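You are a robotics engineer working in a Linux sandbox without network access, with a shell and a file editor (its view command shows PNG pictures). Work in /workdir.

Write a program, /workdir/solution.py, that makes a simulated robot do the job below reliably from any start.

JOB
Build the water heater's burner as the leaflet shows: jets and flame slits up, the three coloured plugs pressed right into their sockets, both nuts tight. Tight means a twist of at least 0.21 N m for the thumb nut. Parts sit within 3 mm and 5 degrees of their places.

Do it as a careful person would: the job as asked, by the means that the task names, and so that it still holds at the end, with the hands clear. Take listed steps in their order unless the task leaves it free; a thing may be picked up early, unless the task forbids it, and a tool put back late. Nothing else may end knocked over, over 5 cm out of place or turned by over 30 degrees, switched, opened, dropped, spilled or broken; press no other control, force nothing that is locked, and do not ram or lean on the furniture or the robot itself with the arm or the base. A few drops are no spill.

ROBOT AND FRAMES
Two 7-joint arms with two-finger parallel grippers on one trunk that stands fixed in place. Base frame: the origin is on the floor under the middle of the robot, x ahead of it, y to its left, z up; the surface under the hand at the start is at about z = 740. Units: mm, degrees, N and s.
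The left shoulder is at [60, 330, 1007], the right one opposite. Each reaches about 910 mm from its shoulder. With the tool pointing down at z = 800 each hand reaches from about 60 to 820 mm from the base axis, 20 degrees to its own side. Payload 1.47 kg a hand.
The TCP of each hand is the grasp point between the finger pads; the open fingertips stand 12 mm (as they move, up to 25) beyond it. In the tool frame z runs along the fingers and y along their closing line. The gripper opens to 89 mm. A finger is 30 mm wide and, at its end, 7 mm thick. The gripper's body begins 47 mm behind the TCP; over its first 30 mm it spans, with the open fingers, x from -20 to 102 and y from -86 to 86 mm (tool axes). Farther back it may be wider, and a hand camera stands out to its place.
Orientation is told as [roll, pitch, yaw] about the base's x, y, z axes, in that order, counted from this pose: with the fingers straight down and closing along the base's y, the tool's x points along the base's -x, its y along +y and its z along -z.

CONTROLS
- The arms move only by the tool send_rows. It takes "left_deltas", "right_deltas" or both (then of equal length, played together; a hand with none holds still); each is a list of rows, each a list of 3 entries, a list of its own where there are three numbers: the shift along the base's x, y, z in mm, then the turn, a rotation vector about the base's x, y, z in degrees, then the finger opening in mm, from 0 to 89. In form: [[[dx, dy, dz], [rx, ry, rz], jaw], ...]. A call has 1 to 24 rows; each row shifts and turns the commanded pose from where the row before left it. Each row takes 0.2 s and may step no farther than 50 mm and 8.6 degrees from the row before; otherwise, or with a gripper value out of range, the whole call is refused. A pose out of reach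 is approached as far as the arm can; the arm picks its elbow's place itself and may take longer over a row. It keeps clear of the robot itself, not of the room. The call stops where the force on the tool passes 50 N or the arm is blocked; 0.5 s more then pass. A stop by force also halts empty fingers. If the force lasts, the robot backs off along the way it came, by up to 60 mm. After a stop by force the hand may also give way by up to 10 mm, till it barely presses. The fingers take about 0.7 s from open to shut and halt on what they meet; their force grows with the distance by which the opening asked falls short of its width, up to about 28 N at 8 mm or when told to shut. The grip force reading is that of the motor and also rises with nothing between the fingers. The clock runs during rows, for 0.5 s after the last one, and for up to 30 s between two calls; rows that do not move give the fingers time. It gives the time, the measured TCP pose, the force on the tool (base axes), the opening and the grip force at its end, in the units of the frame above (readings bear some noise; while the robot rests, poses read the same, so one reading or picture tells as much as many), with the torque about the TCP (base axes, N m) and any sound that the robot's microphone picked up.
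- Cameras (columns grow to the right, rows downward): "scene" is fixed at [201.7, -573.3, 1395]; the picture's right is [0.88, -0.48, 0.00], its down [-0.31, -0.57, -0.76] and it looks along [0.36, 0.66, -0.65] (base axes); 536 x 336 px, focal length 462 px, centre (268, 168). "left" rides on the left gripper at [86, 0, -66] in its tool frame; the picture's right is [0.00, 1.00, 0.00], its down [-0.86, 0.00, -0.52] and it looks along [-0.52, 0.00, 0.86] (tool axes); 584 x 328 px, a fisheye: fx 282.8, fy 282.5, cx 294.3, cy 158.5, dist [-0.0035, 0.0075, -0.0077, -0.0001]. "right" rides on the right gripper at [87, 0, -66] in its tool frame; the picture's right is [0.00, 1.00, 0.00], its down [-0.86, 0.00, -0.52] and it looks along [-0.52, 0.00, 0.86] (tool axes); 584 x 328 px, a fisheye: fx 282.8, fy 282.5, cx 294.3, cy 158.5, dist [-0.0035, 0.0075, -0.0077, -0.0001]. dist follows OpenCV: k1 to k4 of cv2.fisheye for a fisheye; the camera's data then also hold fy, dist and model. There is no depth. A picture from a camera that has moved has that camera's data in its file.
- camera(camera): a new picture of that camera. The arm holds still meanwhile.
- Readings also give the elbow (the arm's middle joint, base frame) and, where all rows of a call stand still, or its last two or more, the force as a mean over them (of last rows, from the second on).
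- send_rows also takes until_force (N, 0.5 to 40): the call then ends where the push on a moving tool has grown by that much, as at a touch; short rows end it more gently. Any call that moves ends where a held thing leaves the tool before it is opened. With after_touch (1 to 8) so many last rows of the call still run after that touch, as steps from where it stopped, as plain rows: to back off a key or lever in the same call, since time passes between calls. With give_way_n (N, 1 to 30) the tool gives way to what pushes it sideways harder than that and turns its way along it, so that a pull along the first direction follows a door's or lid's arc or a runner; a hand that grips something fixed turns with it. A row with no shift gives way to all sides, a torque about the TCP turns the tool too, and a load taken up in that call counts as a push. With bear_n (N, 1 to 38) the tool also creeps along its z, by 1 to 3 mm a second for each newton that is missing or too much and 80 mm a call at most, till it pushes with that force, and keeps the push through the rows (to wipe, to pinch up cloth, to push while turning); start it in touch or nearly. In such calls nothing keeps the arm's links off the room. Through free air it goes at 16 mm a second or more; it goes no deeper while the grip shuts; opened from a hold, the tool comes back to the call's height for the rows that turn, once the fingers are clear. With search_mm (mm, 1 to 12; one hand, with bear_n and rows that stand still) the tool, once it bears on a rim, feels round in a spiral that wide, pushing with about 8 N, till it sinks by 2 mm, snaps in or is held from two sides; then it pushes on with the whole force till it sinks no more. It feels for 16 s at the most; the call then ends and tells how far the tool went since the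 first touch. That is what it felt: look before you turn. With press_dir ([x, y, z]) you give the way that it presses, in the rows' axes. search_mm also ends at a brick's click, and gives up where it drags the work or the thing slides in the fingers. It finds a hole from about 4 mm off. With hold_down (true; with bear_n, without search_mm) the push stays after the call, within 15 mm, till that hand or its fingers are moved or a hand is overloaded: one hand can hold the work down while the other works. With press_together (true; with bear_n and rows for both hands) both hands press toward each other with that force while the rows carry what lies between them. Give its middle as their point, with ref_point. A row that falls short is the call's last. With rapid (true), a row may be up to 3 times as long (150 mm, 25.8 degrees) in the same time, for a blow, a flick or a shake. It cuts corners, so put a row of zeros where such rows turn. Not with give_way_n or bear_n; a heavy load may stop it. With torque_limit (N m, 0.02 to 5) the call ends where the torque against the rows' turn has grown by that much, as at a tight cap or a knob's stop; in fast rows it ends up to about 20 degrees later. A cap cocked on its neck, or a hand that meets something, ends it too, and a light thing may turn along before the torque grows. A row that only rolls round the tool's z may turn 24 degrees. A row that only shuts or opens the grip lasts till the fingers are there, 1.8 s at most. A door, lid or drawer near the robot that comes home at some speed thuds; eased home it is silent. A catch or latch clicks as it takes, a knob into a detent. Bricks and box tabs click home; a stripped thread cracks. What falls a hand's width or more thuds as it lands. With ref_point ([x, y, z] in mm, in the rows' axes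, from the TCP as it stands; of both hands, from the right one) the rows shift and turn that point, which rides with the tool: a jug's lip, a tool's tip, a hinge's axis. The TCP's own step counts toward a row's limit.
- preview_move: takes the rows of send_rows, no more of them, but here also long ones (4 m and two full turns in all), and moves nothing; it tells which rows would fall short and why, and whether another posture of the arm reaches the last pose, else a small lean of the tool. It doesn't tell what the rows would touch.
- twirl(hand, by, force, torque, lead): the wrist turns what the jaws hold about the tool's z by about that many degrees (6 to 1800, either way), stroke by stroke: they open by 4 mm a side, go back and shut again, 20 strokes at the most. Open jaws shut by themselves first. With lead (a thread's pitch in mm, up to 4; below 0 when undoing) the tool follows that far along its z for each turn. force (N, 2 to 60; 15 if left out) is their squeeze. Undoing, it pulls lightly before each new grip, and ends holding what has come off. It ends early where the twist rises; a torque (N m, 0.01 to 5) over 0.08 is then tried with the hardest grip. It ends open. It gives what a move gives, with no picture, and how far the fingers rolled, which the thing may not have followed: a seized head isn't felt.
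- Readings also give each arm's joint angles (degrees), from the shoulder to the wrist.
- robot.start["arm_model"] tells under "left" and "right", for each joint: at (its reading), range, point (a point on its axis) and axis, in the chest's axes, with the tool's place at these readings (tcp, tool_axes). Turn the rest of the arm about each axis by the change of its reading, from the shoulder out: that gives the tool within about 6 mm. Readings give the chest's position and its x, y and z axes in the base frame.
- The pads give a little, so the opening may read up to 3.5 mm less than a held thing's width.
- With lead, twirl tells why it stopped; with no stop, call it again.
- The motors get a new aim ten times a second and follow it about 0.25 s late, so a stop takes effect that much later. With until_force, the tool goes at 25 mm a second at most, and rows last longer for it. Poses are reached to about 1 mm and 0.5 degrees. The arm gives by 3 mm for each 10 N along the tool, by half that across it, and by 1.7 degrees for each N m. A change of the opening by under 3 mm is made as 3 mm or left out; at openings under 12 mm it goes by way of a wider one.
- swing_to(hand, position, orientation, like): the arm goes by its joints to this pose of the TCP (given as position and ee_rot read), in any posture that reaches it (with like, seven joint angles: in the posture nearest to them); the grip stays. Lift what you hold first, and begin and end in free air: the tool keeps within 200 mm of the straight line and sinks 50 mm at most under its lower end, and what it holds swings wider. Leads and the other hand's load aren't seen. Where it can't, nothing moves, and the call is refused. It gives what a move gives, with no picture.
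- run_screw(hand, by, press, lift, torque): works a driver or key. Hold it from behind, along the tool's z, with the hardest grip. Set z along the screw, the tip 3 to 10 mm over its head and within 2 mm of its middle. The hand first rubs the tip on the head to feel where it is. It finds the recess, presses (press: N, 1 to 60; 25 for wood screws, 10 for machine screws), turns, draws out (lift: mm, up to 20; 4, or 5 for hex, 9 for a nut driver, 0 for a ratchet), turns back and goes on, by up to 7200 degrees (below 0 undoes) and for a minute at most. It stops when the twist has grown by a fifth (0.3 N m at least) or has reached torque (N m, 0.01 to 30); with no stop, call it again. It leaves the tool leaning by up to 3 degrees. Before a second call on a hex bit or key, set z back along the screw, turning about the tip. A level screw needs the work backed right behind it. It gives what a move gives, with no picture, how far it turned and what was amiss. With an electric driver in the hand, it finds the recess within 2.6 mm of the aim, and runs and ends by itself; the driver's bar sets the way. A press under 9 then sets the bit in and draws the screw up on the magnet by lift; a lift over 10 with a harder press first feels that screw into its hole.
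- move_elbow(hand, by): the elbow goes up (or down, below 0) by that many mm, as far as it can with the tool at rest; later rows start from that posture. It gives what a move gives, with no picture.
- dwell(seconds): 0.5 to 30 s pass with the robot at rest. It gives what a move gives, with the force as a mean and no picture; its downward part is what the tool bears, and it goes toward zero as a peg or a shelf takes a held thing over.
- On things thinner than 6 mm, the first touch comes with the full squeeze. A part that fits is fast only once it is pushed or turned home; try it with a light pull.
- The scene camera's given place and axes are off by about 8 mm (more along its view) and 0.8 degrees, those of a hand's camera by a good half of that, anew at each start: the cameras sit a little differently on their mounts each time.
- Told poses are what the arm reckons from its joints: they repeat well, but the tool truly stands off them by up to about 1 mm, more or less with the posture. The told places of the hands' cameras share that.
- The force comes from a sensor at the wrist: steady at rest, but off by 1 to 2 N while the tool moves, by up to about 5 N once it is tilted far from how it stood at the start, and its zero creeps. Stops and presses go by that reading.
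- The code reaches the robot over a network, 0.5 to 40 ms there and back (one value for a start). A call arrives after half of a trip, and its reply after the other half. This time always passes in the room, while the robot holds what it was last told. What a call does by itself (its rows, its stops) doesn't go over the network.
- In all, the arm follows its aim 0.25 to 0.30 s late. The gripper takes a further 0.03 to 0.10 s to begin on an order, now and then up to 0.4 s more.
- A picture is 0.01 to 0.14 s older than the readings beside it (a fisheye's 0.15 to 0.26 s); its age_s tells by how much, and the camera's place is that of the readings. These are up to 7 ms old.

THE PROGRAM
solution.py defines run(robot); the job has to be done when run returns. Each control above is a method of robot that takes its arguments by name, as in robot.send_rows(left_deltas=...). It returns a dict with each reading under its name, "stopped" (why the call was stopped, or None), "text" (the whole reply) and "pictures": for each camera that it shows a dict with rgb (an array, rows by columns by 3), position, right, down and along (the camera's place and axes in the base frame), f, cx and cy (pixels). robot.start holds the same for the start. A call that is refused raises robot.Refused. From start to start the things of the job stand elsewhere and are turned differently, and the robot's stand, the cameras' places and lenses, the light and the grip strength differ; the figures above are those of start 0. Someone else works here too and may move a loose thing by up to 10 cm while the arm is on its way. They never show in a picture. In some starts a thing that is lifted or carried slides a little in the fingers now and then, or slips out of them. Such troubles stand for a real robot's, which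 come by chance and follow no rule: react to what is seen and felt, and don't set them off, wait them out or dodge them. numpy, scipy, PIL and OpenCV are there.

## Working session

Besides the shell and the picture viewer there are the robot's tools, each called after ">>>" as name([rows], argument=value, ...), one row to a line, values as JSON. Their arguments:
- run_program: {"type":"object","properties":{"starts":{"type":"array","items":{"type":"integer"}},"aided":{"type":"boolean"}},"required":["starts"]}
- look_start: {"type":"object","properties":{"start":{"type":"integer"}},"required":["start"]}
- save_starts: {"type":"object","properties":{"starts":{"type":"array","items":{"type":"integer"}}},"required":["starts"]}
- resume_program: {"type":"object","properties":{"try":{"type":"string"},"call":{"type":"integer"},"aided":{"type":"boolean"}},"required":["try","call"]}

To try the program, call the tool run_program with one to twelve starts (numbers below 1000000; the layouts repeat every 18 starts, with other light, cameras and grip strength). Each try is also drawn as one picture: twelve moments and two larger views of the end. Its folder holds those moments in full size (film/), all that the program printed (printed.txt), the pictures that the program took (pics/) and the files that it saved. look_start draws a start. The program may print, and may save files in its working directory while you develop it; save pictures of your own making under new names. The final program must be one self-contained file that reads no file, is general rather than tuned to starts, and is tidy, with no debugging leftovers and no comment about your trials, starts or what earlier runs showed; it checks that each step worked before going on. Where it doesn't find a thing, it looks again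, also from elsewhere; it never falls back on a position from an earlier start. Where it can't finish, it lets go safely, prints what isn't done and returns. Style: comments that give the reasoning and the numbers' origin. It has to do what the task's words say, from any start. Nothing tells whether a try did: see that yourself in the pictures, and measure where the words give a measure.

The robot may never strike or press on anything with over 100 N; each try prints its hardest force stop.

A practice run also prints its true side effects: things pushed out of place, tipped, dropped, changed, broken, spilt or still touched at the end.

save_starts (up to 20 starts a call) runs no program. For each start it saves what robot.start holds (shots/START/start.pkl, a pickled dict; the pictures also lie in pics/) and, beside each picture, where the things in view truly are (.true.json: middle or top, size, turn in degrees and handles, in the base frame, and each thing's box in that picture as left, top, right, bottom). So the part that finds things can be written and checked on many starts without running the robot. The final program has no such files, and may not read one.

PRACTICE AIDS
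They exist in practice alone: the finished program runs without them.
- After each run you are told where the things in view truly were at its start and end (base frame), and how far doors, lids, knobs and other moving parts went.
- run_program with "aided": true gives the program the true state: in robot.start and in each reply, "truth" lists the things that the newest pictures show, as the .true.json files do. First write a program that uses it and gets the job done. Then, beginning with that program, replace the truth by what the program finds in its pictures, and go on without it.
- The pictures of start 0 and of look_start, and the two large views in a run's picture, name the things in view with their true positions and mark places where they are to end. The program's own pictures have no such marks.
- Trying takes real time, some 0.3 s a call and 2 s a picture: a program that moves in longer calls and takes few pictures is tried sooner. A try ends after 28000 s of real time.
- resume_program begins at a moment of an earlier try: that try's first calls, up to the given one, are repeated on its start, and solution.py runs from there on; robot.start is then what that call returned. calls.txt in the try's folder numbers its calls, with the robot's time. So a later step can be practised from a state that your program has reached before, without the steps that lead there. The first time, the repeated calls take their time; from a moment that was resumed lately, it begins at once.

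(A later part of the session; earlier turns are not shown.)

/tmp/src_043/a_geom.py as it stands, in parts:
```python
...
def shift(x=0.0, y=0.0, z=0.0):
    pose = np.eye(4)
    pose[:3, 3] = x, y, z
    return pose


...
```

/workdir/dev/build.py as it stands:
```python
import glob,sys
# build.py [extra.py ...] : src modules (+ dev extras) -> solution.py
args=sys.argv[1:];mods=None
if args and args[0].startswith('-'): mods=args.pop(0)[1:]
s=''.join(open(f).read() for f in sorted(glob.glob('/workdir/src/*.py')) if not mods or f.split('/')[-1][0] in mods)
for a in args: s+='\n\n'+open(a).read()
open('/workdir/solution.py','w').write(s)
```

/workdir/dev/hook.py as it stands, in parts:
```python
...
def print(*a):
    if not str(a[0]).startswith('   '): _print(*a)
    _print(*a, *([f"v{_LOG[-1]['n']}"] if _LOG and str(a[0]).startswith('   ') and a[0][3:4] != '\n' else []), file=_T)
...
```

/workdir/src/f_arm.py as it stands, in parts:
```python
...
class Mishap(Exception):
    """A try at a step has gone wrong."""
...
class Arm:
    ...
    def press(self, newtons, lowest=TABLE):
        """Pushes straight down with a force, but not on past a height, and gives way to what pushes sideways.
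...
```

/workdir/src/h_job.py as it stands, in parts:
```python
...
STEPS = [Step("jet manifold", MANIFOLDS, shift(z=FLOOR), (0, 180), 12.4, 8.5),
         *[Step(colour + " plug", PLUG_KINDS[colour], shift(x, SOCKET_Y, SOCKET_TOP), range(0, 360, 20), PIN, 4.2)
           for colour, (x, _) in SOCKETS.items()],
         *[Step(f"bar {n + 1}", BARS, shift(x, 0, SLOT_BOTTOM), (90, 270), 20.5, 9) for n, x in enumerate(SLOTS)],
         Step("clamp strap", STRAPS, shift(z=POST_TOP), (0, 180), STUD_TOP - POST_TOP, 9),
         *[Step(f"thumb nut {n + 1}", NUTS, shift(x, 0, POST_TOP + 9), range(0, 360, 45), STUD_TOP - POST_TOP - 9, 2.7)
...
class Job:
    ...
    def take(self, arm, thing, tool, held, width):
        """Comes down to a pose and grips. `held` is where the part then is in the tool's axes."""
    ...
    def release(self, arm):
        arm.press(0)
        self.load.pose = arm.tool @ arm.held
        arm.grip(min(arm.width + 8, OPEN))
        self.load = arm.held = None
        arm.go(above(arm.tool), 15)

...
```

```bash
cd /workdir; sed -n 278,326p src/h_job.py
```

```text
            thing.pose = self.frame.pose @ place

    def check_frame(self, views):
        """Finds the frame and returns its pose as the camera sees it:
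        height and tilt are left free, which takes up the errors of arm and camera."""
        hiding = [*self.built, *([self.load] if self.load else [])]
        seen, match = fit(FRAME, self.frame.pose, views, (2, 2, 1.5, 0.3, 0.3, 1), others=hiding, widths=CLOSE_UP)
        if match < SEEN:
            raise Mishap("the frame is not where it was")
        self.set_frame(seen)
        return seen

    def check_load(self, arm, view):
        """Sees to it that the part is still in the fingers, and fits it with the hand's own camera. The
        pads hold it square, but it may have slid along them; a plug is tilted, so that can be any way."""
        if not self.still_holds(arm):
            raise Mishap("the part has slipped out of the fingers")
        thing, taken = self.load, arm.tool @ arm.taken
        pads = shift(*apply(arm.tool, [0, 0, 15])) @ turn(2, heading(arm.tool[:3, 1]) - 90)
        pads = pads @ turn(0, np.degrees(np.arcsin(arm.tool[2, 1])))
        doubt = (1.5 if thing.kind.name in SOCKETS else 0.7, 0.3, 1.5, 0.2, 0.5, 0.3)
        thing.pose, _ = fit(thing.shape, taken, [view], doubt, pads, widths=(4, 3, 2, 1.3, 1, 1))
        print("   held", (inv(pads) @ thing.pose @ inv(taken) @ pads)[:3, 3], round(_, 2))
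        arm.held = inv(arm.tool) @ thing.pose

    # Handling ----------------------------------------------------------------------------------

    def pick(self, arm, thing, grasp):
        """Finds a part again from close by, and grips it."""
        tool = thing.pose @ grasp.tool
        roomy = [opening for opening in grasp.opening + np.array([0, 3, 9, 15])
                 if opening <= OPEN and clearance(tool, arm.side, opening, self.around(thing), lift_way(tool))[0] > 4]
        arm.jaw = max(roomy, default=grasp.opening)
        views = self.look_twice(arm, above(tool), fresh=True)
        near = [t for t in self.around(thing) if t.shape in SOLID and gap(t.pose, thing.pose)[0] < 150]
        pose, match = look_closely(thing, views, near, tool[:3, 1])
        print("   pick", (pose - thing.pose)[:3, 3], round(gap(pose, thing.pose)[1], 1), round(match, 2))
        if match < 0.2 or gap(pose, thing.pose)[0] > 25:  # farther off, the grasp has to be planned anew
            raise Mishap("the part is not where it was")
        thing.pose, self.grasp = pose, grasp
        self.take(arm, thing, pose @ grasp.tool, inv(grasp.held), grasp.width)

    def take(self, arm, thing, tool, held, width):
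        """Comes down to a pose and grips. `held` is where the part then is in the tool's axes."""
        opening = arm.jaw
        arm.go(shift(*0.6 * lift_way(tool)) @ tool)
        arm.go(tool, 3, until_force=5)
        if gap(arm.tool, tool)[0] > 4:
            raise Mishap("the fingers met something on their way down")
```

```bash
cd /workdir; cat > /tmp/x_regrip.py <<'EOF'
del STEPS[4:]
def _snap_home(self, arm, home):
    plug, grip = self.load, (shift(z=5) @ home, arm.held, arm.width)
    for k in range(3):
        for force in ((5,) if k == 0 else (14, 22, 30)):
            arm.press(force, home[2, 3] - 2)
            if "snap" in arm.heard:
                print('snap at try', k, force, (arm.tool - home)[:3, 3].round(1))
                return
        self.release(arm)
        self.take(arm, plug, *grip)
    raise Mishap("the plug did not snap home")
Job.snap_home = _snap_home
EOF
python3 dev/build.py dev/hook.py /tmp/x_regrip.py; python3 -c "import solution"
```

```text
(no output)
```

>>> run_program(starts=[3006,3009,3022], aided=true)

```text
start 3006: the program ran to its end; ended at 653 s after 417 calls; force stops 0; side effects: none; picture: runs/050_start3006/film.png
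truly, at the start (base frame, mm): burner frame middle [482.0, -1.0, 794.0], turned 163.0 degrees; jet manifold middle [677.0, -31.0, 753.0], turned -87.0 degrees; burner bar middle [474.0, 246.0, 775.0], turned -86.0 degrees; burner bar middle [476.0, 212.0, 775.0], turned -86.0 degrees; burner bar middle [479.0, 179.0, 775.0], turned -86.0 degrees; burner bar middle [593.0, -170.0, 775.0], turned -94.0 degrees; burner bar middle [591.0, -204.0, 775.0], turned -94.0 degrees; burner bar middle [588.0, -238.0, 775.0], turned -94.0 degrees; clamp strap middle [791.0, 0.0, 756.0], turned -90.0 degrees; thumb nut middle [586.0, 187.0, 747.0], turned -3.0 degrees; thumb nut middle [685.0, 122.0, 747.0], turned -138.0 degrees; pilot nozzle middle [386.0, -179.0, 747.0], turned 122.0 degrees; spark plug middle [732.0, -26.0, 747.0], turned 60.0 degrees; flame probe middle [493.0, -178.0, 747.0], turned -73.0 degrees; slotted block middle [476.0, 212.0, 751.0], turned -86.0 degrees; slotted block middle [591.0, -204.0, 751.0], turned -94.0 degrees
truly, at the end (base frame, mm): burner frame middle [481.0, 0.0, 794.0], turned 163.0 degrees; jet manifold middle [476.0, -17.0, 757.0], turned -17.0 degrees; burner bar middle [474.0, 246.0, 775.0], turned -86.0 degrees; burner bar middle [476.0, 212.0, 775.0], turned -86.0 degrees; burner bar middle [479.0, 179.0, 775.0], turned -86.0 degrees; burner bar middle [593.0, -170.0, 775.0], turned -94.0 degrees; burner bar middle [591.0, -204.0, 775.0], turned -94.0 degrees; burner bar middle [588.0, -238.0, 775.0], turned -94.0 degrees; clamp strap middle [791.0, 0.0, 756.0], turned -90.0 degrees; thumb nut middle [586.0, 187.0, 747.0], turned -3.0 degrees; thumb nut middle [685.0, 122.0, 747.0], turned -138.0 degrees; pilot nozzle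 middle [499.0, 58.0, 807.0], turned 140.0 degrees; spark plug middle [537.0, 47.0, 807.0], turned 147.0 degrees; flame probe middle [461.0, 70.0, 807.0], turned 76.0 degrees; pepper pot middle [388.0, 365.0, 769.0], turned 90.0 degrees; cruet stand middle [448.0, 525.0, 756.0], turned -90.0 degrees
snap at try 1 22 [-0.3 -0.1 -1.4]
snap at try 1 22 [ 0.2  0.  -2.7]
snap at try 2 14 [-1.4  0.4  3.6]
The burner is built.
real s 551

start 3009: the program ran to its end; ended at 569 s after 354 calls; force stops 0; side effects: none; picture: runs/050_start3009/film.png
truly, at the start (base frame, mm): burner frame middle [502.0, 25.0, 794.0], turned 8.0 degrees; jet manifold middle [730.0, 50.0, 753.0], turned -90.0 degrees; burner bar middle [536.0, 297.0, 775.0], turned -72.0 degrees; burner bar middle [546.0, 265.0, 775.0], turned -72.0 degrees; burner bar middle [556.0, 232.0, 775.0], turned -72.0 degrees; burner bar middle [528.0, -118.0, 775.0], turned -78.0 degrees; burner bar middle [535.0, -151.0, 775.0], turned -78.0 degrees; burner bar middle [542.0, -184.0, 775.0], turned -78.0 degrees; clamp strap middle [786.0, 58.0, 756.0], turned -95.0 degrees; thumb nut middle [795.0, 306.0, 747.0], turned -2.0 degrees; thumb nut middle [721.0, 206.0, 747.0], turned -66.0 degrees; pilot nozzle middle [685.0, -52.0, 747.0], turned 89.0 degrees; spark plug middle [644.0, -146.0, 747.0], turned -142.0 degrees; flame probe middle [683.0, 58.0, 747.0], turned 132.0 degrees; filter housing middle [553.0, -300.0, 793.0], turned 90.0 degrees; slotted block middle [535.0, -151.0, 751.0], turned -78.0 degrees
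truly, at the end (base frame, mm): burner frame middle [502.0, 25.0, 794.0], turned 8.0 degrees; jet manifold middle [499.0, 43.0, 757.0], turned 8.0 degrees; burner bar middle [536.0, 297.0, 775.0], turned -72.0 degrees; burner bar middle [546.0, 265.0, 775.0], turned -72.0 degrees; burner bar middle [556.0, 232.0, 775.0], turned -72.0 degrees; burner bar middle [528.0, -118.0, 775.0], turned -78.0 degrees; burner bar middle [535.0, -151.0, 775.0], turned -78.0 degrees; burner bar middle [542.0, -184.0, 775.0], turned -78.0 degrees; clamp strap middle [786.0, 58.0, 756.0], turned -95.0 degrees; thumb nut middle [795.0, 306.0, 747.0], turned -2.0 degrees; thumb nut middle [721.0, 206.0, 747.0], turned -66.0 degrees; pilot nozzle middle [510.0, -36.0, 807.0], turned -115.0 degrees; spark plug middle [470.0, -41.0, 808.0], turned 1.0 degrees; flame probe middle [550.0, -30.0, 807.0], turned -40.0 degrees; pepper pot middle [388.0, 415.0, 769.0], turned 90.0 degrees; cruet stand middle [448.0, 575.0, 756.0], turned -90.0 degrees
snap at try 1 22 [0.2 0.  0. ]
snap at try 1 22 [-0.1  0.2 -1.4]
snap at try 1 22 [ 0.  -0.5 -1.9]
The burner is built.
real s 484

start 3022: the program ran to its end; ended at 1954 s after 1068 calls; force stops 0; side effects: none; picture: runs/050_start3022/film.png
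truly, at the start (base frame, mm): burner frame middle [555.0, -50.0, 794.0], turned -90.0 degrees; jet manifold middle [680.0, -45.0, 753.0], turned -99.0 degrees; burner bar middle [521.0, 179.0, 775.0], turned -95.0 degrees; burner bar middle [518.0, 145.0, 775.0], turned -95.0 degrees; burner bar middle [515.0, 111.0, 775.0], turned -95.0 degrees; burner bar middle [533.0, -224.0, 775.0], turned -90.0 degrees; burner bar middle [533.0, -258.0, 775.0], turned -90.0 degrees; burner bar middle [533.0, -292.0, 775.0], turned -90.0 degrees; clamp strap middle [758.0, -29.0, 756.0], turned -92.0 degrees; thumb nut middle [749.0, 129.0, 747.0], turned 80.0 degrees; thumb nut middle [696.0, 98.0, 747.0], turned 111.0 degrees; pilot nozzle middle [400.0, -276.0, 747.0], turned 84.0 degrees; spark plug middle [628.0, -324.0, 747.0], turned 122.0 degrees; flame probe middle [721.0, -214.0, 747.0], turned 102.0 degrees; slotted block middle [518.0, 145.0, 751.0], turned -95.0 degrees; vinegar bottle middle [448.0, 310.0, 793.0], turned -90.0 degrees
truly, at the end (base frame, mm): burner frame middle [554.0, -50.0, 794.0], turned -90.0 degrees; jet manifold middle [571.0, -50.0, 757.0], turned 90.0 degrees; burner bar middle [521.0, 179.0, 775.0], turned -95.0 degrees; burner bar middle [518.0, 145.0, 775.0], turned -95.0 degrees; burner bar middle [515.0, 111.0, 775.0], turned -95.0 degrees; burner bar middle [533.0, -224.0, 775.0], turned -90.0 degrees; burner bar middle [533.0, -258.0, 775.0], turned -90.0 degrees; burner bar middle [533.0, -292.0, 775.0], turned -90.0 degrees; clamp strap middle [758.0, -29.0, 756.0], turned -92.0 degrees; thumb nut middle [749.0, 129.0, 747.0], turned 80.0 degrees; thumb nut middle [696.0, 98.0, 747.0], turned 111.0 degrees; pilot nozzle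 middle [492.0, -50.0, 807.0], turned 126.0 degrees; spark plug middle [492.0, -10.0, 807.0], turned 166.0 degrees; flame probe middle [492.0, -90.0, 807.0], turned 151.0 degrees; cruet handle middle [543.0, 475.0, 826.0], turned 90.0 degrees; cruet stand middle [398.0, 475.0, 756.0], turned -90.0 degrees
snap at try 2 14 [-0.1 -1.3  3.7]
blue plug: the fingers did not close on the part
blue plug: the part is not to be seen
blue plug: the part is not to be seen
jet manifold: the fingers met something on their way down
jet manifold: the part is not where it was
snap at try 1 22 [ 0.1  0.5 -1.6]
snap at try 1 22 [ 1.1 -0.4 -1.7]
The burner is built.
real s 1909
```

```bash
cd /workdir; grep -n "snap at" runs/050_start3006/trace.txt runs/050_start3022/trace.txt; n=$(grep -n "snap at try 2" runs/050_start3006/trace.txt | cut -d: -f1); sed -n "$((n-62)),$((n+2))p" runs/050_start3006/trace.txt | cut -c1-200
```

```text
runs/050_start3006/trace.txt:266:snap at try 1 22 [-0.3 -0.1 -1.4]
runs/050_start3006/trace.txt:394:snap at try 1 22 [ 0.2  0.  -2.7]
runs/050_start3006/trace.txt:612:snap at try 2 14 [-1.4  0.4  3.6]
runs/050_start3022/trace.txt:363:snap at try 2 14 [-0.1 -1.3  3.7]
runs/050_start3022/trace.txt:1202:snap at try 1 22 [ 0.1  0.5 -1.6]
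runs/050_start3022/trace.txt:1315:snap at try 1 22 [ 1.1 -0.4 -1.7]
  #352 l send_ n3 d[0.1 0.2 0. ] j0.0 {} -> p[478.1  83.8 830. ] F[-0.1  0.3  1.3] T[0.08, -0.12, 0.05] w14.7 
  #353 l send_ n14 d[  0.    0.  -19.6] j0.0 {'until_force': 7} -> p[478.   83.6 826.2] F[0.  0.7 1.3] T[0.03, -0.06, 0.04] w14.7 the force on the tool changed by as much as was asked; the commanded p
   touch 12.9 v347
  #354 l send_ n3 d[0. 0. 0.] j0.0 {} -> p[478.   83.5 826.3] F[-0.5  0.6  1.3] T[0.04, -0.13, 0.07] w14.7 
  #355 l send_ n1 d[0. 0. 3.] j0.0 {} -> p[478.9  83.2 829.5] F[0.2 0.7 1.2] T[0.03, -0.07, 0.05] w14.7 
  #356 l send_ n3 d[0.2 0.2 1.3] j0.0 {} -> p[479.1  84.  830.5] F[0.  0.5 1.3] T[0.07, -0.11, 0.04] w14.7 
  #357 l send_ n3 d[ 0.1 -0.2  0.3] j0.0 {} -> p[478.6  84.  831. ] F[0.4 0.7 1.3] T[0.04, -0.06, 0.03] w14.7 
  #358 l send_ n3 d[ 0.4 -0.2 -0.2] j0.0 {} -> p[479.5  83.8 830.4] F[0.4 0.6 1.2] T[0.04, -0.06, 0.03] w14.7 
  #359 l send_ n14 d[  0.    0.  -20.1] j0.0 {'until_force': 7} -> p[479.2  84.  827.8] F[-0.1  0.6  1.9] T[0.1, -0.07, 0.0] w14.7 the force on the tool changed by as much as was asked; the commanded 
   touch 14.5 v347
  #360 l send_ n3 d[0. 0. 0.] j0.0 {} -> p[479.3  83.9 827.8] F[0.2 0.8 1.5] T[0.04, -0.07, 0.04] w14.7 
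  #361 l send_ n1 d[0. 0. 3.] j0.0 {} -> p[479.2  84.  831. ] F[0.1 0.6 1.2] T[0.04, -0.09, 0.04] w14.7 
  #362 l send_ n3 d[-0.2  0.3 -0.2] j0.0 {} -> p[479.1  83.4 830.5] F[0.2 0.7 1.3] T[0.04, -0.08, 0.05] w14.7 
  #363 l send_ n3 d[-0.2  0.8  0.3] j0.0 {} -> p[479.   84.8 831.2] F[0.3 0.1 1.3] T[0.1, -0.08, 0.0] w14.7 
  #364 l send_ n14 d[  0.    0.  -20.8] j0.0 {'until_force': 7} -> p[478.5  84.4 827.3] F[-0.2  0.7  1.9] T[0.04, -0.04, 0.02] w14.7 the force on the tool changed by as much as was asked; the commande
   touch 14.0 v347
  #365 l send_ n3 d[0. 0. 0.] j0.0 {} -> p[478.6  84.5 827.5] F[0.  0.5 1.4] T[0.07, -0.08, 0.03] w14.7 
  #366 l send_ n1 d[0. 0. 3.] j0.0 {} -> p[478.9  84.5 830.6] F[0.6 0.3 1.3] T[0.08, -0.04, -0.01] w14.7 
  #367 l send_ n3 d[-0.8  0.1  0.2] j0.0 {} -> p[478.1  84.6 830.5] F[0.1 0.2 1.3] T[0.09, -0.1, 0.01] w14.7 
  #368 l send_ n3 d[-0.2  0.   0.3] j0.0 {} -> p[478.1  84.7 831.1] F[0.1 0.3 1.2] T[0.06, -0.08, 0.03] w14.7 
  #369 l send_ n3 d[-0.2 -0.  -0.3] j0.0 {} -> p[478.   84.7 830.8] F[0.2 0.5 1.5] T[0.06, -0.08, 0.03] w14.7 
  #370 l send_ n14 d[  0.    0.  -20.5] j0.0 {'until_force': 7} -> p[477.3  83.7 821.3] F[ 1.2 -2.1 -1.4] T[-0.01, -0.12, 0.06] w14.7 the force on the tool changed by as much as was asked; the command
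   touch 7.9 v347
  #371 l send_ n3 d[0. 0. 0.] j0.0 {} -> p[477.3  83.7 821.3] F[ 0.8 -2.1 -1.3] T[0.0, -0.11, 0.05] w14.7 
  #372 l send_ n4 d[-0.5 -0.9 -2.2] j0.0 {} -> p[477.5  83.6 821.2] F[-0.2  0.4  4. ] T[0.01, 0.0, 0.01] w14.7 
  #373 l send_ n4 d[0.1 0.2 0.8] j0.0 {} -> p[477.2  83.7 821.3] F[ 2.5 -1.3  1.7] T[0.03, -0.13, 0.05] w14.7 
  #374 l send_ n3 d[0. 0. 0.] j22.7 {} -> p[477.2  83.7 821.2] F[0.1 0.4 1.5] T[0.08, -0.09, 0.02] w22.9 
  #375 l send_ n4 d[ 0.1 -0.1 50. ] j22.7 {} -> p[476.4  84.1 871.3] F[0.1 0.5 1.2] T[0.04, -0.07, 0.05] w22.9 
  #376 l send_ n1 d[  1.   -0.5 -22.9] j22.7 {} -> p[478.4  83.6 848.7] F[0.  0.6 1.2] T[0.04, -0.09, 0.06] w22.9 
  #377 l send_ n11 d[ -1.1   0.1 -30.3] j22.7 {'until_force': 5} -> p[476.7  83.5 817.9] F[0.  0.6 1. ] T[0.03, -0.07, 0.04] w22.9 
  #378 l send_ n3 d[0. 0. 0.] j0.0 {} -> p[476.5  83.6 817.9] F[-0.1  0.4  1.5] T[0.03, -0.06, 0.03] w14.7 
  #379 l send_ n4 d[-1.  -0.8 -3.9] j0.0 {} -> p[476.8  83.4 816.2] F[-1.   2.5  6.2] T[0.04, 0.04, -0.02] w14.7 
  #380 l send_ n4 d[-0.8 -0.1 -2.5] j0.0 {} -> p[476.6  83.5 815.2] F[-0.9  2.3  9.1] T[0.01, 0.03, 0.02] w14.7 
  #381 l send_ n4 d[-0.6  0.  -1.6] j0.0 {} -> p[476.5  83.6 814.8] F[-0.2  1.9 10.8] T[-0.05, 0.02, 0.05] w14.7 
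  #382 l send_ n4 d[-0.3  0.1 -1.1] j0.0 {} -> p[476.7  83.2 814.3] F[-0.1  3.5 13.2] T[-0.03, 0.12, -0.01] w14.7 
  #383 l send_ n4 d[-0.1  0.6 -0.3] j0.0 {} -> p[476.7  83.2 814.1] F[-0.9  2.2 13.6] T[-0.04, 0.1, -0.01] w14.7 
  #384 l send_ n4 d[-0.8 -0.2 -2.7] j0.0 {} -> p[476.9  83.4 813.6] F[ 0.   1.9 16.3] T[-0.08, 0.12, 0.01] w14.7 
  #385 l send_ n4 d[-0.4 -0.1 -1.8] j0.0 {} -> p[476.8  83.2 811.9] F[-0.1  3.5 17.5] T[-0.09, 0.1, 0.0] w14.7 
  #386 l send_ n4 d[-0.3  0.3 -1.4] j0.0 {} -> p[476.8  83.3 811.8] F[ 0.9  1.7 18.2] T[-0.17, 0.13, 0.01] w14.7 
  #387 l send_ n4 d[-0.1  0.  -1.3] j0.0 {} -> p[476.8  83.3 811.7] F[ 0.   2.3 20.5] T[-0.21, 0.13, 0.03] w14.7 
  #388 l send_ n4 d[-0.2  0.3 -0.6] j0.0 {} -> p[476.9  83.3 811.6] F[-0.9  2.8 22.8] T[-0.23, 0.15, 0.03] w14.7 
  #389 l send_ n4 d[-0.7 -0.  -2.3] j0.0 {} -> p[476.9  83.4 811.4] F[-0.4  2.7 26.1] T[-0.3, 0.19, 0.02] w14.7 
  #390 l send_ n4 d[-0.4  0.2 -1.3] j0.0 {} -> p[477.   83.4 811.4] F[-1.3  4.5 28.5] T[-0.3, 0.22, 0.01] w14.7 
  #391 l send_ n4 d[-0.4  0.7 -0.6] j0.0 {} -> p[477.   83.5 811.4] F[-0.1  2.7 30.2] T[-0.31, 0.24, -0.01] w14.7 
  #392 l send_ n4 d[1.9 2.3 8.5] j0.0 {} -> p[476.9  83.5 811.5] F[ 3.7 -4.4 12.4] T[-0.24, -0.06, 0.12] w14.7 
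  #393 l send_ n4 d[ 1.3 -0.2  3.2] j0.0 {} -> p[476.8  83.5 811.5] F[ 4.2 -4.6  6.6] T[-0.18, -0.13, 0.14] w14.7 
  #394 l send_ n4 d[ 1.  -0.6  1.6] j0.0 {} -> p[476.   84.6 811.6] F[ 2.1 -2.1  4. ] T[-0.11, -0.1, 0.12] w14.7 
  #395 l send_ n4 d[ 0.5 -0.3  0.8] j0.0 {} -> p[476.   84.6 811.6] F[ 1.3 -2.   3. ] T[-0.08, -0.13, 0.09] w14.7 
  #396 l send_ n4 d[ 0.3 -0.3  0.5] j0.0 {} -> p[476.   84.6 811.6] F[ 1.2 -2.2  3.3] T[-0.02, -0.16, 0.08] w14.7 
  #397 l send_ n4 d[ 0.3 -0.4  0.6] j0.0 {} -> p[476.1  84.6 811.7] F[ 0.1 -1.8  1.8] T[-0.1, -0.11, 0.1] w14.7 
  #398 l send_ n3 d[0. 0. 0.] j22.7 {} -> p[476.6  85.3 811.9] F[0.3 0.1 1.2] T[0.08, -0.06, -0.01] w22.9 
  #399 l send_ n4 d[ 0.3 -0.3 50. ] j22.7 {} -> p[476.5  85.1 862.4] F[0.2 0.3 1.2] T[0.08, -0.07, 0.02] w22.9 
  #400 l send_ n1 d[  0.9  -1.5 -14. ] j22.7 {} -> p[478.2  82.8 847.8] F[0.  0.  1.3] T[0.11, -0.1, 0.02] w22.9 
  #401 l send_ n10 d[ -0.9   0.9 -29.4] j22.7 {'until_force': 5} -> p[476.2  83.8 818.8] F[0.  0.4 1.4] T[0.06, -0.11, 0.03] w22.9 
  #402 l send_ n3 d[0. 0. 0.] j0.0 {} -> p[476.1  83.9 819. ] F[-0.3  0.5  1.9] T[0.07, -0.06, 0.0] w14.7 
  #403 l send_ n4 d[-1.  -0.8 -3.8] j0.0 {} -> p[476.3  83.9 818.9] F[-2.7  3.7 10.2] T[0.03, 0.11, -0.06] w14.7 
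  #404 l send_ n4 d[-0.9  0.3 -1.4] j0.0 {} -> p[476.1  84.1 818. ] F[-1.2  2.7  9.5] T[0.04, 0.05, -0.02] w14.7 
      heard: snap
  #405 l send_ n4 d[-0.6  0.1 -1.5] j0.0 {} -> p[476.   84.2 817.6] F[ 0.   1.9 11. ] T[0.02, 0.08, -0.05] w14.7 
  #406 l send_ n4 d[-0.3  0.1 -1.1] j0.0 {} -> p[476.1  84.2 817.5] F[-1.4  3.  15.2] T[-0.04, 0.13, -0.04] w14.7 
  #407 l send_ n4 d[-0.3  0.5  0.1] j0.0 {} -> p[476.1  84.2 817.5] F[-1.6  3.2 15.2] T[-0.06, 0.12, -0.02] w14.7 
  #408 l send_ n4 d[-0.3  0.6  0.1] j0.0 {} -> p[475.9  84.1 817. ] F[ 0.   0.9 14.4] T[-0.07, 0.09, -0.01] w14.7 
snap at try 2 14 [-1.4  0.4  3.6]
  #409 l send_ n4 d[0.8 0.9 3.9] j0.0 {} -> p[475.8  84.1 817.1] F[ 1.4 -1.5  6.2] T[-0.06, -0.04, 0.04] w14.7 
  #410 l send_ n4 d[ 0.5 -0.   1.5] j0.0 {} -> p[475.7  84.1 817.1] F[ 1.3 -2.1  2.7] T[-0.03, -0.12, 0.07] w14.7 
```

```bash
cd /workdir; n=$(grep -n "snap at try 2" runs/050_start3022/trace.txt | cut -d: -f1); sed -n "$((n-50)),$((n+2))p" runs/050_start3022/trace.txt | cut -c1-200; echo ......;  n=$(grep -n "did not close" runs/050_start3022/trace.txt | head -1| cut -d: -f1); sed -n "$((n-60)),$((n+2))p" runs/050_start3022/trace.txt | cut -c1-200
```

```text
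  #202 r send_ n1 d[0. 0. 3.] j0.0 {} -> p[478.2   8.2 830.3] F[-0.2 -0.3  0.1] T[0.01, -0.02, -0.02] w14.8 
  #203 r send_ n3 d[ 0.7 -0.6 -0.2] j0.0 {} -> p[479.1   7.7 830.1] F[-0.1 -0.3  0.2] T[0.01, 0.0, -0.01] w14.8 
  #204 r send_ n3 d[ 0.1 -0.2 -0. ] j0.0 {} -> p[479.    7.8 830.1] F[-0.2  0.1  0.2] T[-0.02, 0.0, -0.03] w14.8 
  #205 r send_ n3 d[ 0.1 -0.2 -0. ] j0.0 {} -> p[479.4   6.8 829.5] F[-0.2 -0.3  0.1] T[0.02, 0.0, -0.01] w14.8 
  #206 r send_ n3 d[-0.1  0.3  0.6] j0.0 {} -> p[479.2   7.2 830.6] F[ 0.1 -0.3  0.3] T[0.03, 0.04, -0.03] w14.8 
  #207 r send_ n15 d[  0.    0.  -21.1] j0.0 {'until_force': 7} -> p[480.7   6.9 817.3] F[ 2.3 -0.4  0.4] T[-0.02, -0.04, -0.01] w14.8 the force on the tool changed by as much as was asked; the comman
   touch 4.9 v168
  #208 r send_ n3 d[0. 0. 0.] j0.0 {} -> p[480.6   6.7 817.4] F[ 4.2 -0.8  0.5] T[-0.02, -0.12, 0.02] w14.8 
  #209 r send_ n4 d[ 1.2 -0.7 -1.7] j0.0 {} -> p[480.7   6.7 817.4] F[ 0.2 -1.6  4.7] T[-0.12, -0.06, -0.04] w14.8 
  #210 r send_ n4 d[-0.1 -0.1  1.1] j0.0 {} -> p[480.7   6.7 817.4] F[ 0.9 -1.   2.9] T[-0.11, -0.03, -0.06] w14.8 
  #211 r send_ n3 d[0. 0. 0.] j22.8 {} -> p[480.8   6.9 816.9] F[ 0.1 -0.4  0.5] T[0.04, 0.04, -0.02] w22.8 
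  #212 r send_ n4 d[ 0.4  0.3 50. ] j22.8 {} -> p[480.8   7.2 866.8] F[-0.1 -0.3  0. ] T[0.0, 0.0, -0.02] w22.8 
  #213 r send_ n1 d[ -0.1  -0.4 -19.3] j22.8 {} -> p[480.4   7.3 847.8] F[-0.4 -0.2  0.2] T[-0.01, -0.04, 0.0] w22.8 
  #214 r send_ n11 d[  0.2  -0.6 -30.3] j22.8 {'until_force': 5} -> p[480.5   5.5 816.7] F[-0.1 -0.3  0.4] T[0.03, 0.01, -0.01] w22.8 
  #215 r send_ n3 d[0. 0. 0.] j0.0 {} -> p[480.6   5.6 816.8] F[ 0.  -0.1  0.4] T[0.0, -0.01, -0.01] w14.8 
  #216 r send_ n4 d[ 0.8 -1.  -4. ] j0.0 {} -> p[480.9   6.  816.6] F[-3.8 -2.3  7.9] T[-0.13, 0.02, -0.09] w14.8 
  #217 r send_ n4 d[-0.3 -0.8 -1.8] j0.0 {} -> p[480.8   5.9 816.2] F[-2.2 -0.6  8.7] T[-0.1, -0.07, -0.03] w14.8 
  #218 r send_ n4 d[-0.1 -0.4 -1.5] j0.0 {} -> p[480.5   5.8 815.9] F[-2.4 -0.5 10. ] T[-0.14, -0.06, -0.05] w14.8 
  #219 r send_ n4 d[-0.2 -0.3 -1.1] j0.0 {} -> p[480.5   5.8 815.4] F[-3.3 -1.  11.9] T[-0.22, -0.07, -0.08] w14.8 
  #220 r send_ n4 d[-0.5 -0.3 -0.6] j0.0 {} -> p[480.5   5.7 815.4] F[-2.2  0.3 12. ] T[-0.16, -0.09, -0.05] w14.8 
  #221 r send_ n4 d[-0.3 -0.  -0.5] j0.0 {} -> p[480.6   5.7 815.1] F[-2.7 -0.1 13.5] T[-0.17, -0.1, -0.04] w14.8 
  #222 r send_ n4 d[-0.  -0.5 -2.4] j0.0 {} -> p[480.7   5.7 813.2] F[-3.1 -0.6 14.7] T[-0.2, -0.04, -0.06] w14.8 
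  #223 r send_ n4 d[-0.2 -0.5 -2. ] j0.0 {} -> p[480.6   5.7 813.1] F[-2.9 -0.2 16.8] T[-0.21, -0.07, -0.05] w14.8 
  #224 r send_ n4 d[-0.3 -0.3 -1.4] j0.0 {} -> p[480.6   5.7 813. ] F[-4.1 -1.  20.5] T[-0.31, -0.05, -0.09] w14.8 
  #225 r send_ n4 d[-0.7 -0.2 -0.3] j0.0 {} -> p[480.6   5.7 813. ] F[-2.7  0.4 19.7] T[-0.28, -0.13, -0.06] w14.8 
  #226 r send_ n4 d[-0.4  0.  -0.6] j0.0 {} -> p[480.6   5.7 813. ] F[-2.3 -0.6 21.4] T[-0.27, -0.15, -0.01] w14.8 
  #227 r send_ n4 d[ 0.1 -0.7 -2.4] j0.0 {} -> p[480.5   5.7 812.9] F[-2.2 -0.1 24.5] T[-0.33, -0.14, -0.05] w14.8 
  #228 r send_ n4 d[-0.1 -0.3 -1.5] j0.0 {} -> p[480.6   5.7 812.9] F[-4.  -0.6 26.7] T[-0.36, -0.1, -0.08] w14.8 
  #229 r send_ n4 d[-0.6 -0.2 -0.8] j0.0 {} -> p[480.5   5.7 812.8] F[-3.5 -1.2 28.4] T[-0.4, -0.11, -0.08] w14.8 
  #230 r send_ n4 d[-0.6 -0.3 -0.4] j0.0 {} -> p[480.5   5.7 812.8] F[-2.8 -0.2 29.3] T[-0.43, -0.13, -0.09] w14.8 
  #231 r send_ n4 d[-2.3  2.   8.4] j0.0 {} -> p[480.4   5.6 812.9] F[ 6.4  3.4 11.7] T[-0.11, -0.21, 0.07] w14.8 
  #232 r send_ n4 d[0.6 1.3 3.1] j0.0 {} -> p[480.    5.5 812.8] F[5.9 2.5 8.9] T[-0.03, -0.22, 0.11] w14.8 
  #233 r send_ n4 d[0.7 0.9 2.3] j0.0 {} -> p[479.5   5.1 813.1] F[4.8 1.1 4.8] T[-0.01, -0.23, 0.13] w14.8 
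  #234 r send_ n4 d[0.7 0.4 1.1] j0.0 {} -> p[479.4   5.1 813.1] F[3.5 0.3 4.1] T[0.06, -0.15, 0.1] w14.8 
  #235 r send_ n4 d[0.5 0.2 0.9] j0.0 {} -> p[479.4   5.  813.1] F[4.1 1.  2.3] T[0.08, -0.15, 0.1] w14.8 
  #236 r send_ n4 d[0.7 0.2 0.4] j0.0 {} -> p[479.5   5.1 813.1] F[1.2 0.1 3.4] T[-0.01, -0.11, 0.05] w14.8 
  #237 r send_ n4 d[0.1 0.2 0.8] j0.0 {} -> p[479.5   5.1 813.1] F[2.4 0.3 1.9] T[0.08, -0.09, 0.06] w14.8 
  #238 r send_ n3 d[0. 0. 0.] j22.8 {} -> p[478.3   5.  812.2] F[-0.2 -0.4  0.1] T[0.01, 0.0, 0.0] w22.8 
  #239 r send_ n4 d[ 0.3  0.2 50. ] j22.8 {} -> p[478.1   5.1 862.5] F[-0.9 -0.2  0.3] T[0.01, -0.06, 0.04] w22.8 
  #240 r send_ n1 d[  2.6   1.7 -15. ] j22.8 {} -> p[480.6   7.3 846.8] F[-0.3 -0.2 -0.1] T[-0.01, -0.01, 0.0] w22.8 
  #241 r send_ n10 d[  0.   -0.6 -29.3] j22.8 {'until_force': 5} -> p[481.1   6.3 818.1] F[ 0.  -0.3  0. ] T[0.01, 0.0, -0.03] w22.8 
  #242 r send_ n3 d[0. 0. 0.] j0.0 {} -> p[480.9   5.8 818.1] F[-1.3 -1.9  1. ] T[-0.03, 0.01, -0.05] w14.8 
  #243 r send_ n4 d[ 0.6 -1.3 -3.9] j0.0 {} -> p[480.9   5.9 818. ] F[-4.4 -3.3  8.4] T[-0.17, 0.07, -0.13] w14.8 
  #244 r send_ n4 d[-0.4 -1.  -1.7] j0.0 {} -> p[480.6   5.9 817.6] F[-3.6 -2.1  8.4] T[-0.16, 0.01, -0.09] w14.8 
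      heard: snap
  #245 r send_ n4 d[-0.3 -0.7 -1.6] j0.0 {} -> p[480.7   5.6 816.5] F[-2.3 -1.1  8.5] T[-0.12, -0.03, -0.07] w14.8 
  #246 r send_ n4 d[-0.1 -0.6 -1.6] j0.0 {} -> p[480.7   5.7 816.3] F[-3.7 -2.1 12.5] T[-0.19, -0.04, -0.09] w14.8 
  #247 r send_ n4 d[-0.6 -0.5 -0.4] j0.0 {} -> p[480.6   5.5 816.3] F[-2.5 -0.9 12.3] T[-0.16, -0.05, -0.07] w14.8 
  #248 r send_ n4 d[-0.4 -0.2 -0.5] j0.0 {} -> p[480.6   5.5 816.3] F[-2.6 -0.8 12.1] T[-0.18, -0.06, -0.07] w14.8 
  #249 r send_ n4 d[-0.4 -0.2 -0.5] j0.0 {} -> p[480.5   5.4 816.2] F[-1.9 -0.2 13.4] T[-0.15, -0.09, -0.05] w14.8 
snap at try 2 14 [-0.1 -1.3  3.7]
  #250 r send_ n4 d[-1.1  0.9  3.8] j0.0 {} -> p[480.4   5.3 816.3] F[1.2 0.7 6.2] T[-0.02, -0.1, 0.02] w14.8 
  #251 r send_ n4 d[-0.1  0.5  1.7] j0.0 {} -> p[480.3   5.1 816.3] F[3.7 1.7 1.9] T[0.04, -0.13, 0.06] w14.8 
......
  #275 r send_ n20 d[ 34.3 107.3  27.3] j0.0 {} -> p[473.  -37.4 906.7] F[-0.2 -0.1  0.2] T[0.0, 0.01, -0.02] w14.8  q[ 36   8  12 123 -54  54 -64]
  #276 r send_ n1 d[0. 0. 0.] j0.0 {} -> p[473.1 -37.2 906.7] F[-0.2  0.   0. ] T[-0.03, -0.01, -0.03] w14.8 
  tru pilot nozzle in tool [-11.   -0.3  19.4] size [15.0, 15.0, 60.0]
  #278 r send_ n3 d[0. 0. 0.] j0.0 {} -> p[473.  -37.2 906.7] F[-0.1 -0.2  0. ] T[0.0, 0.0, -0.01] w14.8 
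   held [ 0.2  0.9 -1.7] 0.54 v277
  fit check_frame frame v[277] match 0.51 moved [-0.1 -0.3 -0.4] rot [-0.2 -0.2  0.3] at [572.3 -48.6 739.6]
  #279 r send_ n14 d[  1.3  -1.4 -69.5] j0.0 {'until_force': 10} -> p[474.4 -38.6 836.7] F[-0.3 -0.3  0.2] T[0.02, -0.01, 0.01] w14.8 
  #280 r send_ n1 d[0. 0. 0.] j0.0 {} -> p[474.3 -38.7 836.7] F[-0.3 -0.4  0.2] T[0.03, -0.01, 0.01] w14.8 
  tru pilot nozzle in tool [-10.7  -0.1  19.1] size [15.0, 15.0, 60.0]
  #282 r send_ n3 d[0. 0. 0.] j0.0 {} -> p[474.3 -38.6 836.7] F[-0.3 -0.5 -0.1] T[0.04, -0.03, 0.02] w14.8 
   held [ 0.3  0.6 -1.7] 0.54 v281
  fit check_frame frame v[281] match 0.50 moved [-0.1  0.4 -0.4] rot [-0.3 -0.2  0.1] at [572.1 -48.2 739.6]
  #283 r send_ n1 d[ 0.   0.5 -4.4] j0.0 {'until_force': 10} -> p[474.7 -37.5 832.2] F[-0.7  0.2  0.3] T[-0.02, -0.04, -0.02] w14.8 
  #284 r send_ n3 d[-0.2 -0.3  0.1] j0.0 {} -> p[474.1 -38.7 832.1] F[-0.6 -0.1  0.1] T[0.01, -0.04, 0.0] w14.8 
  #285 r send_ n3 d[0.1 0.3 0.2] j0.0 {} -> p[474.6 -38.2 832.8] F[-0.3 -0.3 -0.2] T[0.0, -0.04, 0.0] w14.8 
  #286 r send_ n14 d[  0.   0. -21.] j0.0 {'until_force': 7} -> p[475.3 -38.8 827.1] F[ 1.2 -0.5 -0.4] T[-0.01, -0.1, 0.01] w14.8 the force on the tool changed by as much as was asked; the commanded p
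   touch 12.3 v281
  #287 r send_ n3 d[0. 0. 0.] j0.0 {} -> p[475.2 -38.8 827.1] F[ 2.1 -0.9  0.2] T[-0.05, -0.12, -0.01] w14.8 
  #288 r send_ n1 d[0. 0. 3.] j0.0 {} -> p[473.8 -38.3 830. ] F[-0.5 -0.1 -0.1] T[-0.01, -0.04, 0.0] w14.8 
  #289 r send_ n3 d[1.2 0.2 2.3] j0.0 {} -> p[475.3 -37.9 832.5] F[ 0.  -0.1  0. ] T[0.0, 0.0, -0.03] w14.8 
  #290 r send_ n14 d[  0.    0.  -20.7] j0.0 {'until_force': 7} -> p[475.3 -38.1 828. ] F[-0.8 -1.   0.4] T[-0.04, -0.03, -0.03] w14.8 the force on the tool changed by as much as was asked; the comman
   touch 13.2 v281
  #291 r send_ n3 d[0. 0. 0.] j0.0 {} -> p[475.4 -38.1 828.3] F[-0.3 -0.5  0.6] T[0.01, -0.01, -0.01] w14.8 
  #292 r send_ n1 d[0. 0. 3.] j0.0 {} -> p[475.3 -37.9 831.4] F[-0.3 -0.3  0. ] T[0.01, -0.02, -0.01] w14.8 
  #293 r send_ n3 d[-0.2  0.4  0.9] j0.0 {} -> p[475.5 -37.7 831.9] F[-0.3 -0.2  0.1] T[0.01, -0.03, 0.0] w14.8 
  #294 r send_ n3 d[-0.3  0.3  0.4] j0.0 {} -> p[474.6 -37.3 832.4] F[-0.3 -0.3  0. ] T[0.01, -0.02, 0.0] w14.8 
  #295 r send_ n14 d[  0.    0.  -20.6] j0.0 {'until_force': 7} -> p[474.9 -37.7 828.5] F[ 0.  -0.4  0.8] T[-0.03, -0.03, -0.03] w14.8 the force on the tool changed by as much as was asked; the comman
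   touch 13.7 v281
  #296 r send_ n3 d[0. 0. 0.] j0.0 {} -> p[474.9 -37.7 828.5] F[-0.2 -0.5  0.6] T[-0.04, -0.04, -0.03] w14.8 
  #297 r send_ n1 d[0. 0. 3.] j0.0 {} -> p[474.8 -37.8 831.7] F[-0.2 -0.4 -0.1] T[0.02, -0.01, -0.01] w14.8 
  #298 r send_ n3 d[-0.7  0.5  0.6] j0.0 {} -> p[474.2 -36.7 831.8] F[-0.6 -0.1 -0.2] T[-0.02, -0.08, 0.0] w14.8 
  #299 r send_ n3 d[-0.2 -0.2  0.5] j0.0 {} -> p[474.2 -36.8 832.5] F[-0.3 -0.2 -0.3] T[-0.01, -0.04, 0.0] w14.8 
  #300 r send_ n3 d[-0.2 -0.2 -0.2] j0.0 {} -> p[474.2 -36.7 832.2] F[-0.2 -0.3 -0.2] T[0.02, -0.03, 0.01] w14.8 
  #301 r send_ n3 d[-0.2 -0.2  0.1] j0.0 {} -> p[473.6 -38.  832.9] F[-0.3  0.  -0.1] T[-0.04, -0.03, -0.02] w14.8 
  #302 r send_ n3 d[ 0.1  0.5 -0.6] j0.0 {} -> p[474.1 -36.8 831.4] F[-0.2 -0.2  0.1] T[0.0, 0.0, -0.01] w14.8 
  #303 r send_ n14 d[  0.    0.  -19.6] j0.0 {'until_force': 7} -> p[474.5 -37.2 828.9] F[ 0.  -0.2  0.3] T[-0.07, 0.0, -0.06] w14.8 the force on the tool changed by as much as was asked; the commande
   touch 14.1 v281
  #304 r send_ n3 d[0. 0. 0.] j0.0 {} -> p[473.7 -37.3 829.2] F[ 1.3 -1.4  1. ] T[-0.04, -0.11, -0.01] w14.8 
  #305 r send_ n1 d[0. 0. 3.] j0.0 {} -> p[473.1 -36.9 832.1] F[-0.6  0.1 -0.3] T[-0.05, -0.07, -0.01] w14.8 
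  #306 r send_ n3 d[ 0.1 -0.8  0.2] j0.0 {} -> p[474.1 -37.7 832.4] F[-0.2  0.   0.2] T[-0.01, 0.0, -0.02] w14.8 
  #307 r send_ n3 d[-0.5 -0.2 -0.1] j0.0 {} -> p[474.1 -37.8 832.2] F[-0.4  0.1  0. ] T[-0.03, -0.03, -0.03] w14.8 
  #308 r send_ n3 d[-0.5 -0.2  0.1] j0.0 {} -> p[473.2 -38.2 832. ] F[-0.2 -0.1 -0.2] T[-0.01, -0.03, -0.01] w14.8 
  #309 r send_ n14 d[  0.    0.  -20.1] j0.0 {'until_force': 7} -> p[473.6 -38.3 828.1] F[-0.2 -0.1  0. ] T[-0.01, -0.02, -0.01] w14.8 the force on the tool changed by as much as was asked; the comman
   touch 13.3 v281
  #310 r send_ n3 d[0. 0. 0.] j0.0 {} -> p[472.8 -37.7 828.1] F[-0.5 -0.2  0. ] T[0.01, -0.04, 0.0] w14.8 
  #311 r send_ n1 d[0. 0. 3.] j0.0 {} -> p[472.7 -37.8 831.7] F[-0.4 -0.3 -0.3] T[0.0, -0.05, 0.01] w14.8 
  #312 r send_ n3 d[ 0.8 -0.9  0.6] j0.0 {} -> p[473.5 -39.  831.8] F[-0.3 -0.4 -0.1] T[0.03, -0.02, 0.02] w14.8 
  #313 r send_ n14 d[  0.    0.  -19.8] j0.0 {'until_force': 7} -> p[473.9 -38.5 823.7] F[ 0.8  0.4 -0.1] T[0.03, -0.01, 0.0] w14.8 the force on the tool changed by as much as was asked; the commanded
   touch 8.8 v281
  #314 r send_ n3 d[0. 0. 0.] j0.0 {} -> p[473.9 -38.5 823.7] F[ 0.3  0.  -0.7] T[0.01, -0.02, 0.01] w14.8 
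  #315 r send_ n4 d[ 0.6 -0.2 -1.7] j0.0 {} -> p[473.9 -38.4 823.8] F[-2.9 -0.4  2.7] T[-0.04, 0.0, -0.03] w14.8 
  #316 r send_ n4 d[-0.4 -0.  -0.5] j0.0 {} -> p[473.9 -38.5 823.7] F[-2.5  0.1  4. ] T[-0.02, -0.04, -0.01] w14.8 
  #317 r send_ n4 d[-0.8  0.3  1.3] j0.0 {} -> p[473.8 -38.6 823.7] F[1.3 1.8 2.6] T[0.05, -0.11, 0.05] w14.8 
  #318 r send_ n4 d[0.1 0.5 0.7] j0.0 {} -> p[473.8 -38.6 823.7] F[2.1 1.1 0.9] T[0.04, -0.15, 0.06] w14.8 
  #319 r send_ n3 d[0. 0. 0.] j22.8 {} -> p[473.  -38.5 823.6] F[-0.3 -0.4  0.2] T[0.04, -0.02, 0.01] w22.8 
  #320 r send_ n4 d[ 0.   0.1 50. ] j22.8 {} -> p[472.8 -38.8 874.4] F[-0.1 -0.4  0.1] T[0.02, 0.0, -0.01] w22.8 
  #321 r send_ n1 d[  1.1   0.2 -24.5] j22.8 {} -> p[474.7 -37.6 849.3] F[-0.1 -0.1  0. ] T[0.0, -0.02, 0.0] w22.4 
  #322 r send_ n10 d[ -0.8  -0.9 -29.4] j22.8 {'until_force': 5} -> p[473.5 -39.2 820.3] F[-0.1 -0.1  0.1] T[0.0, -0.01, -0.03] w22.4 
  #323 r send_ n3 d[0. 0. 0.] j0.0 {} -> p[473.5 -39.2 820.3] F[-0.3 -0.2  0.1] T[0.0, -0.03, -0.01] w0.0 
  #324 r send_ n3 d[0. 0. 0.] j22.8 {} -> p[473.5 -39.2 820.3] F[ 0.  -0.1  0.1] T[0.0, 0.0, -0.02] w22.8 
blue plug: the fingers did not close on the part
  #325 r send_ n24 d[-129.  -320.5  206.4] j22.8 {} -> p[ 342.8 -360.1 1027.5] F[-0.1  0.1 -0.4] T[-0.04, -0.01, -0.02] w22.8  q[ 10 -50  -8 149 -14  70 -15]
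  #326 r send_ n11 d[ -62.8 -159.9   72.5] j22.8 {} -> p[ 280.1 -520.6 1099.6] F[ 0.1  0.  -0.5] T[0.0, 0.02, 0.0] w22.8 
```

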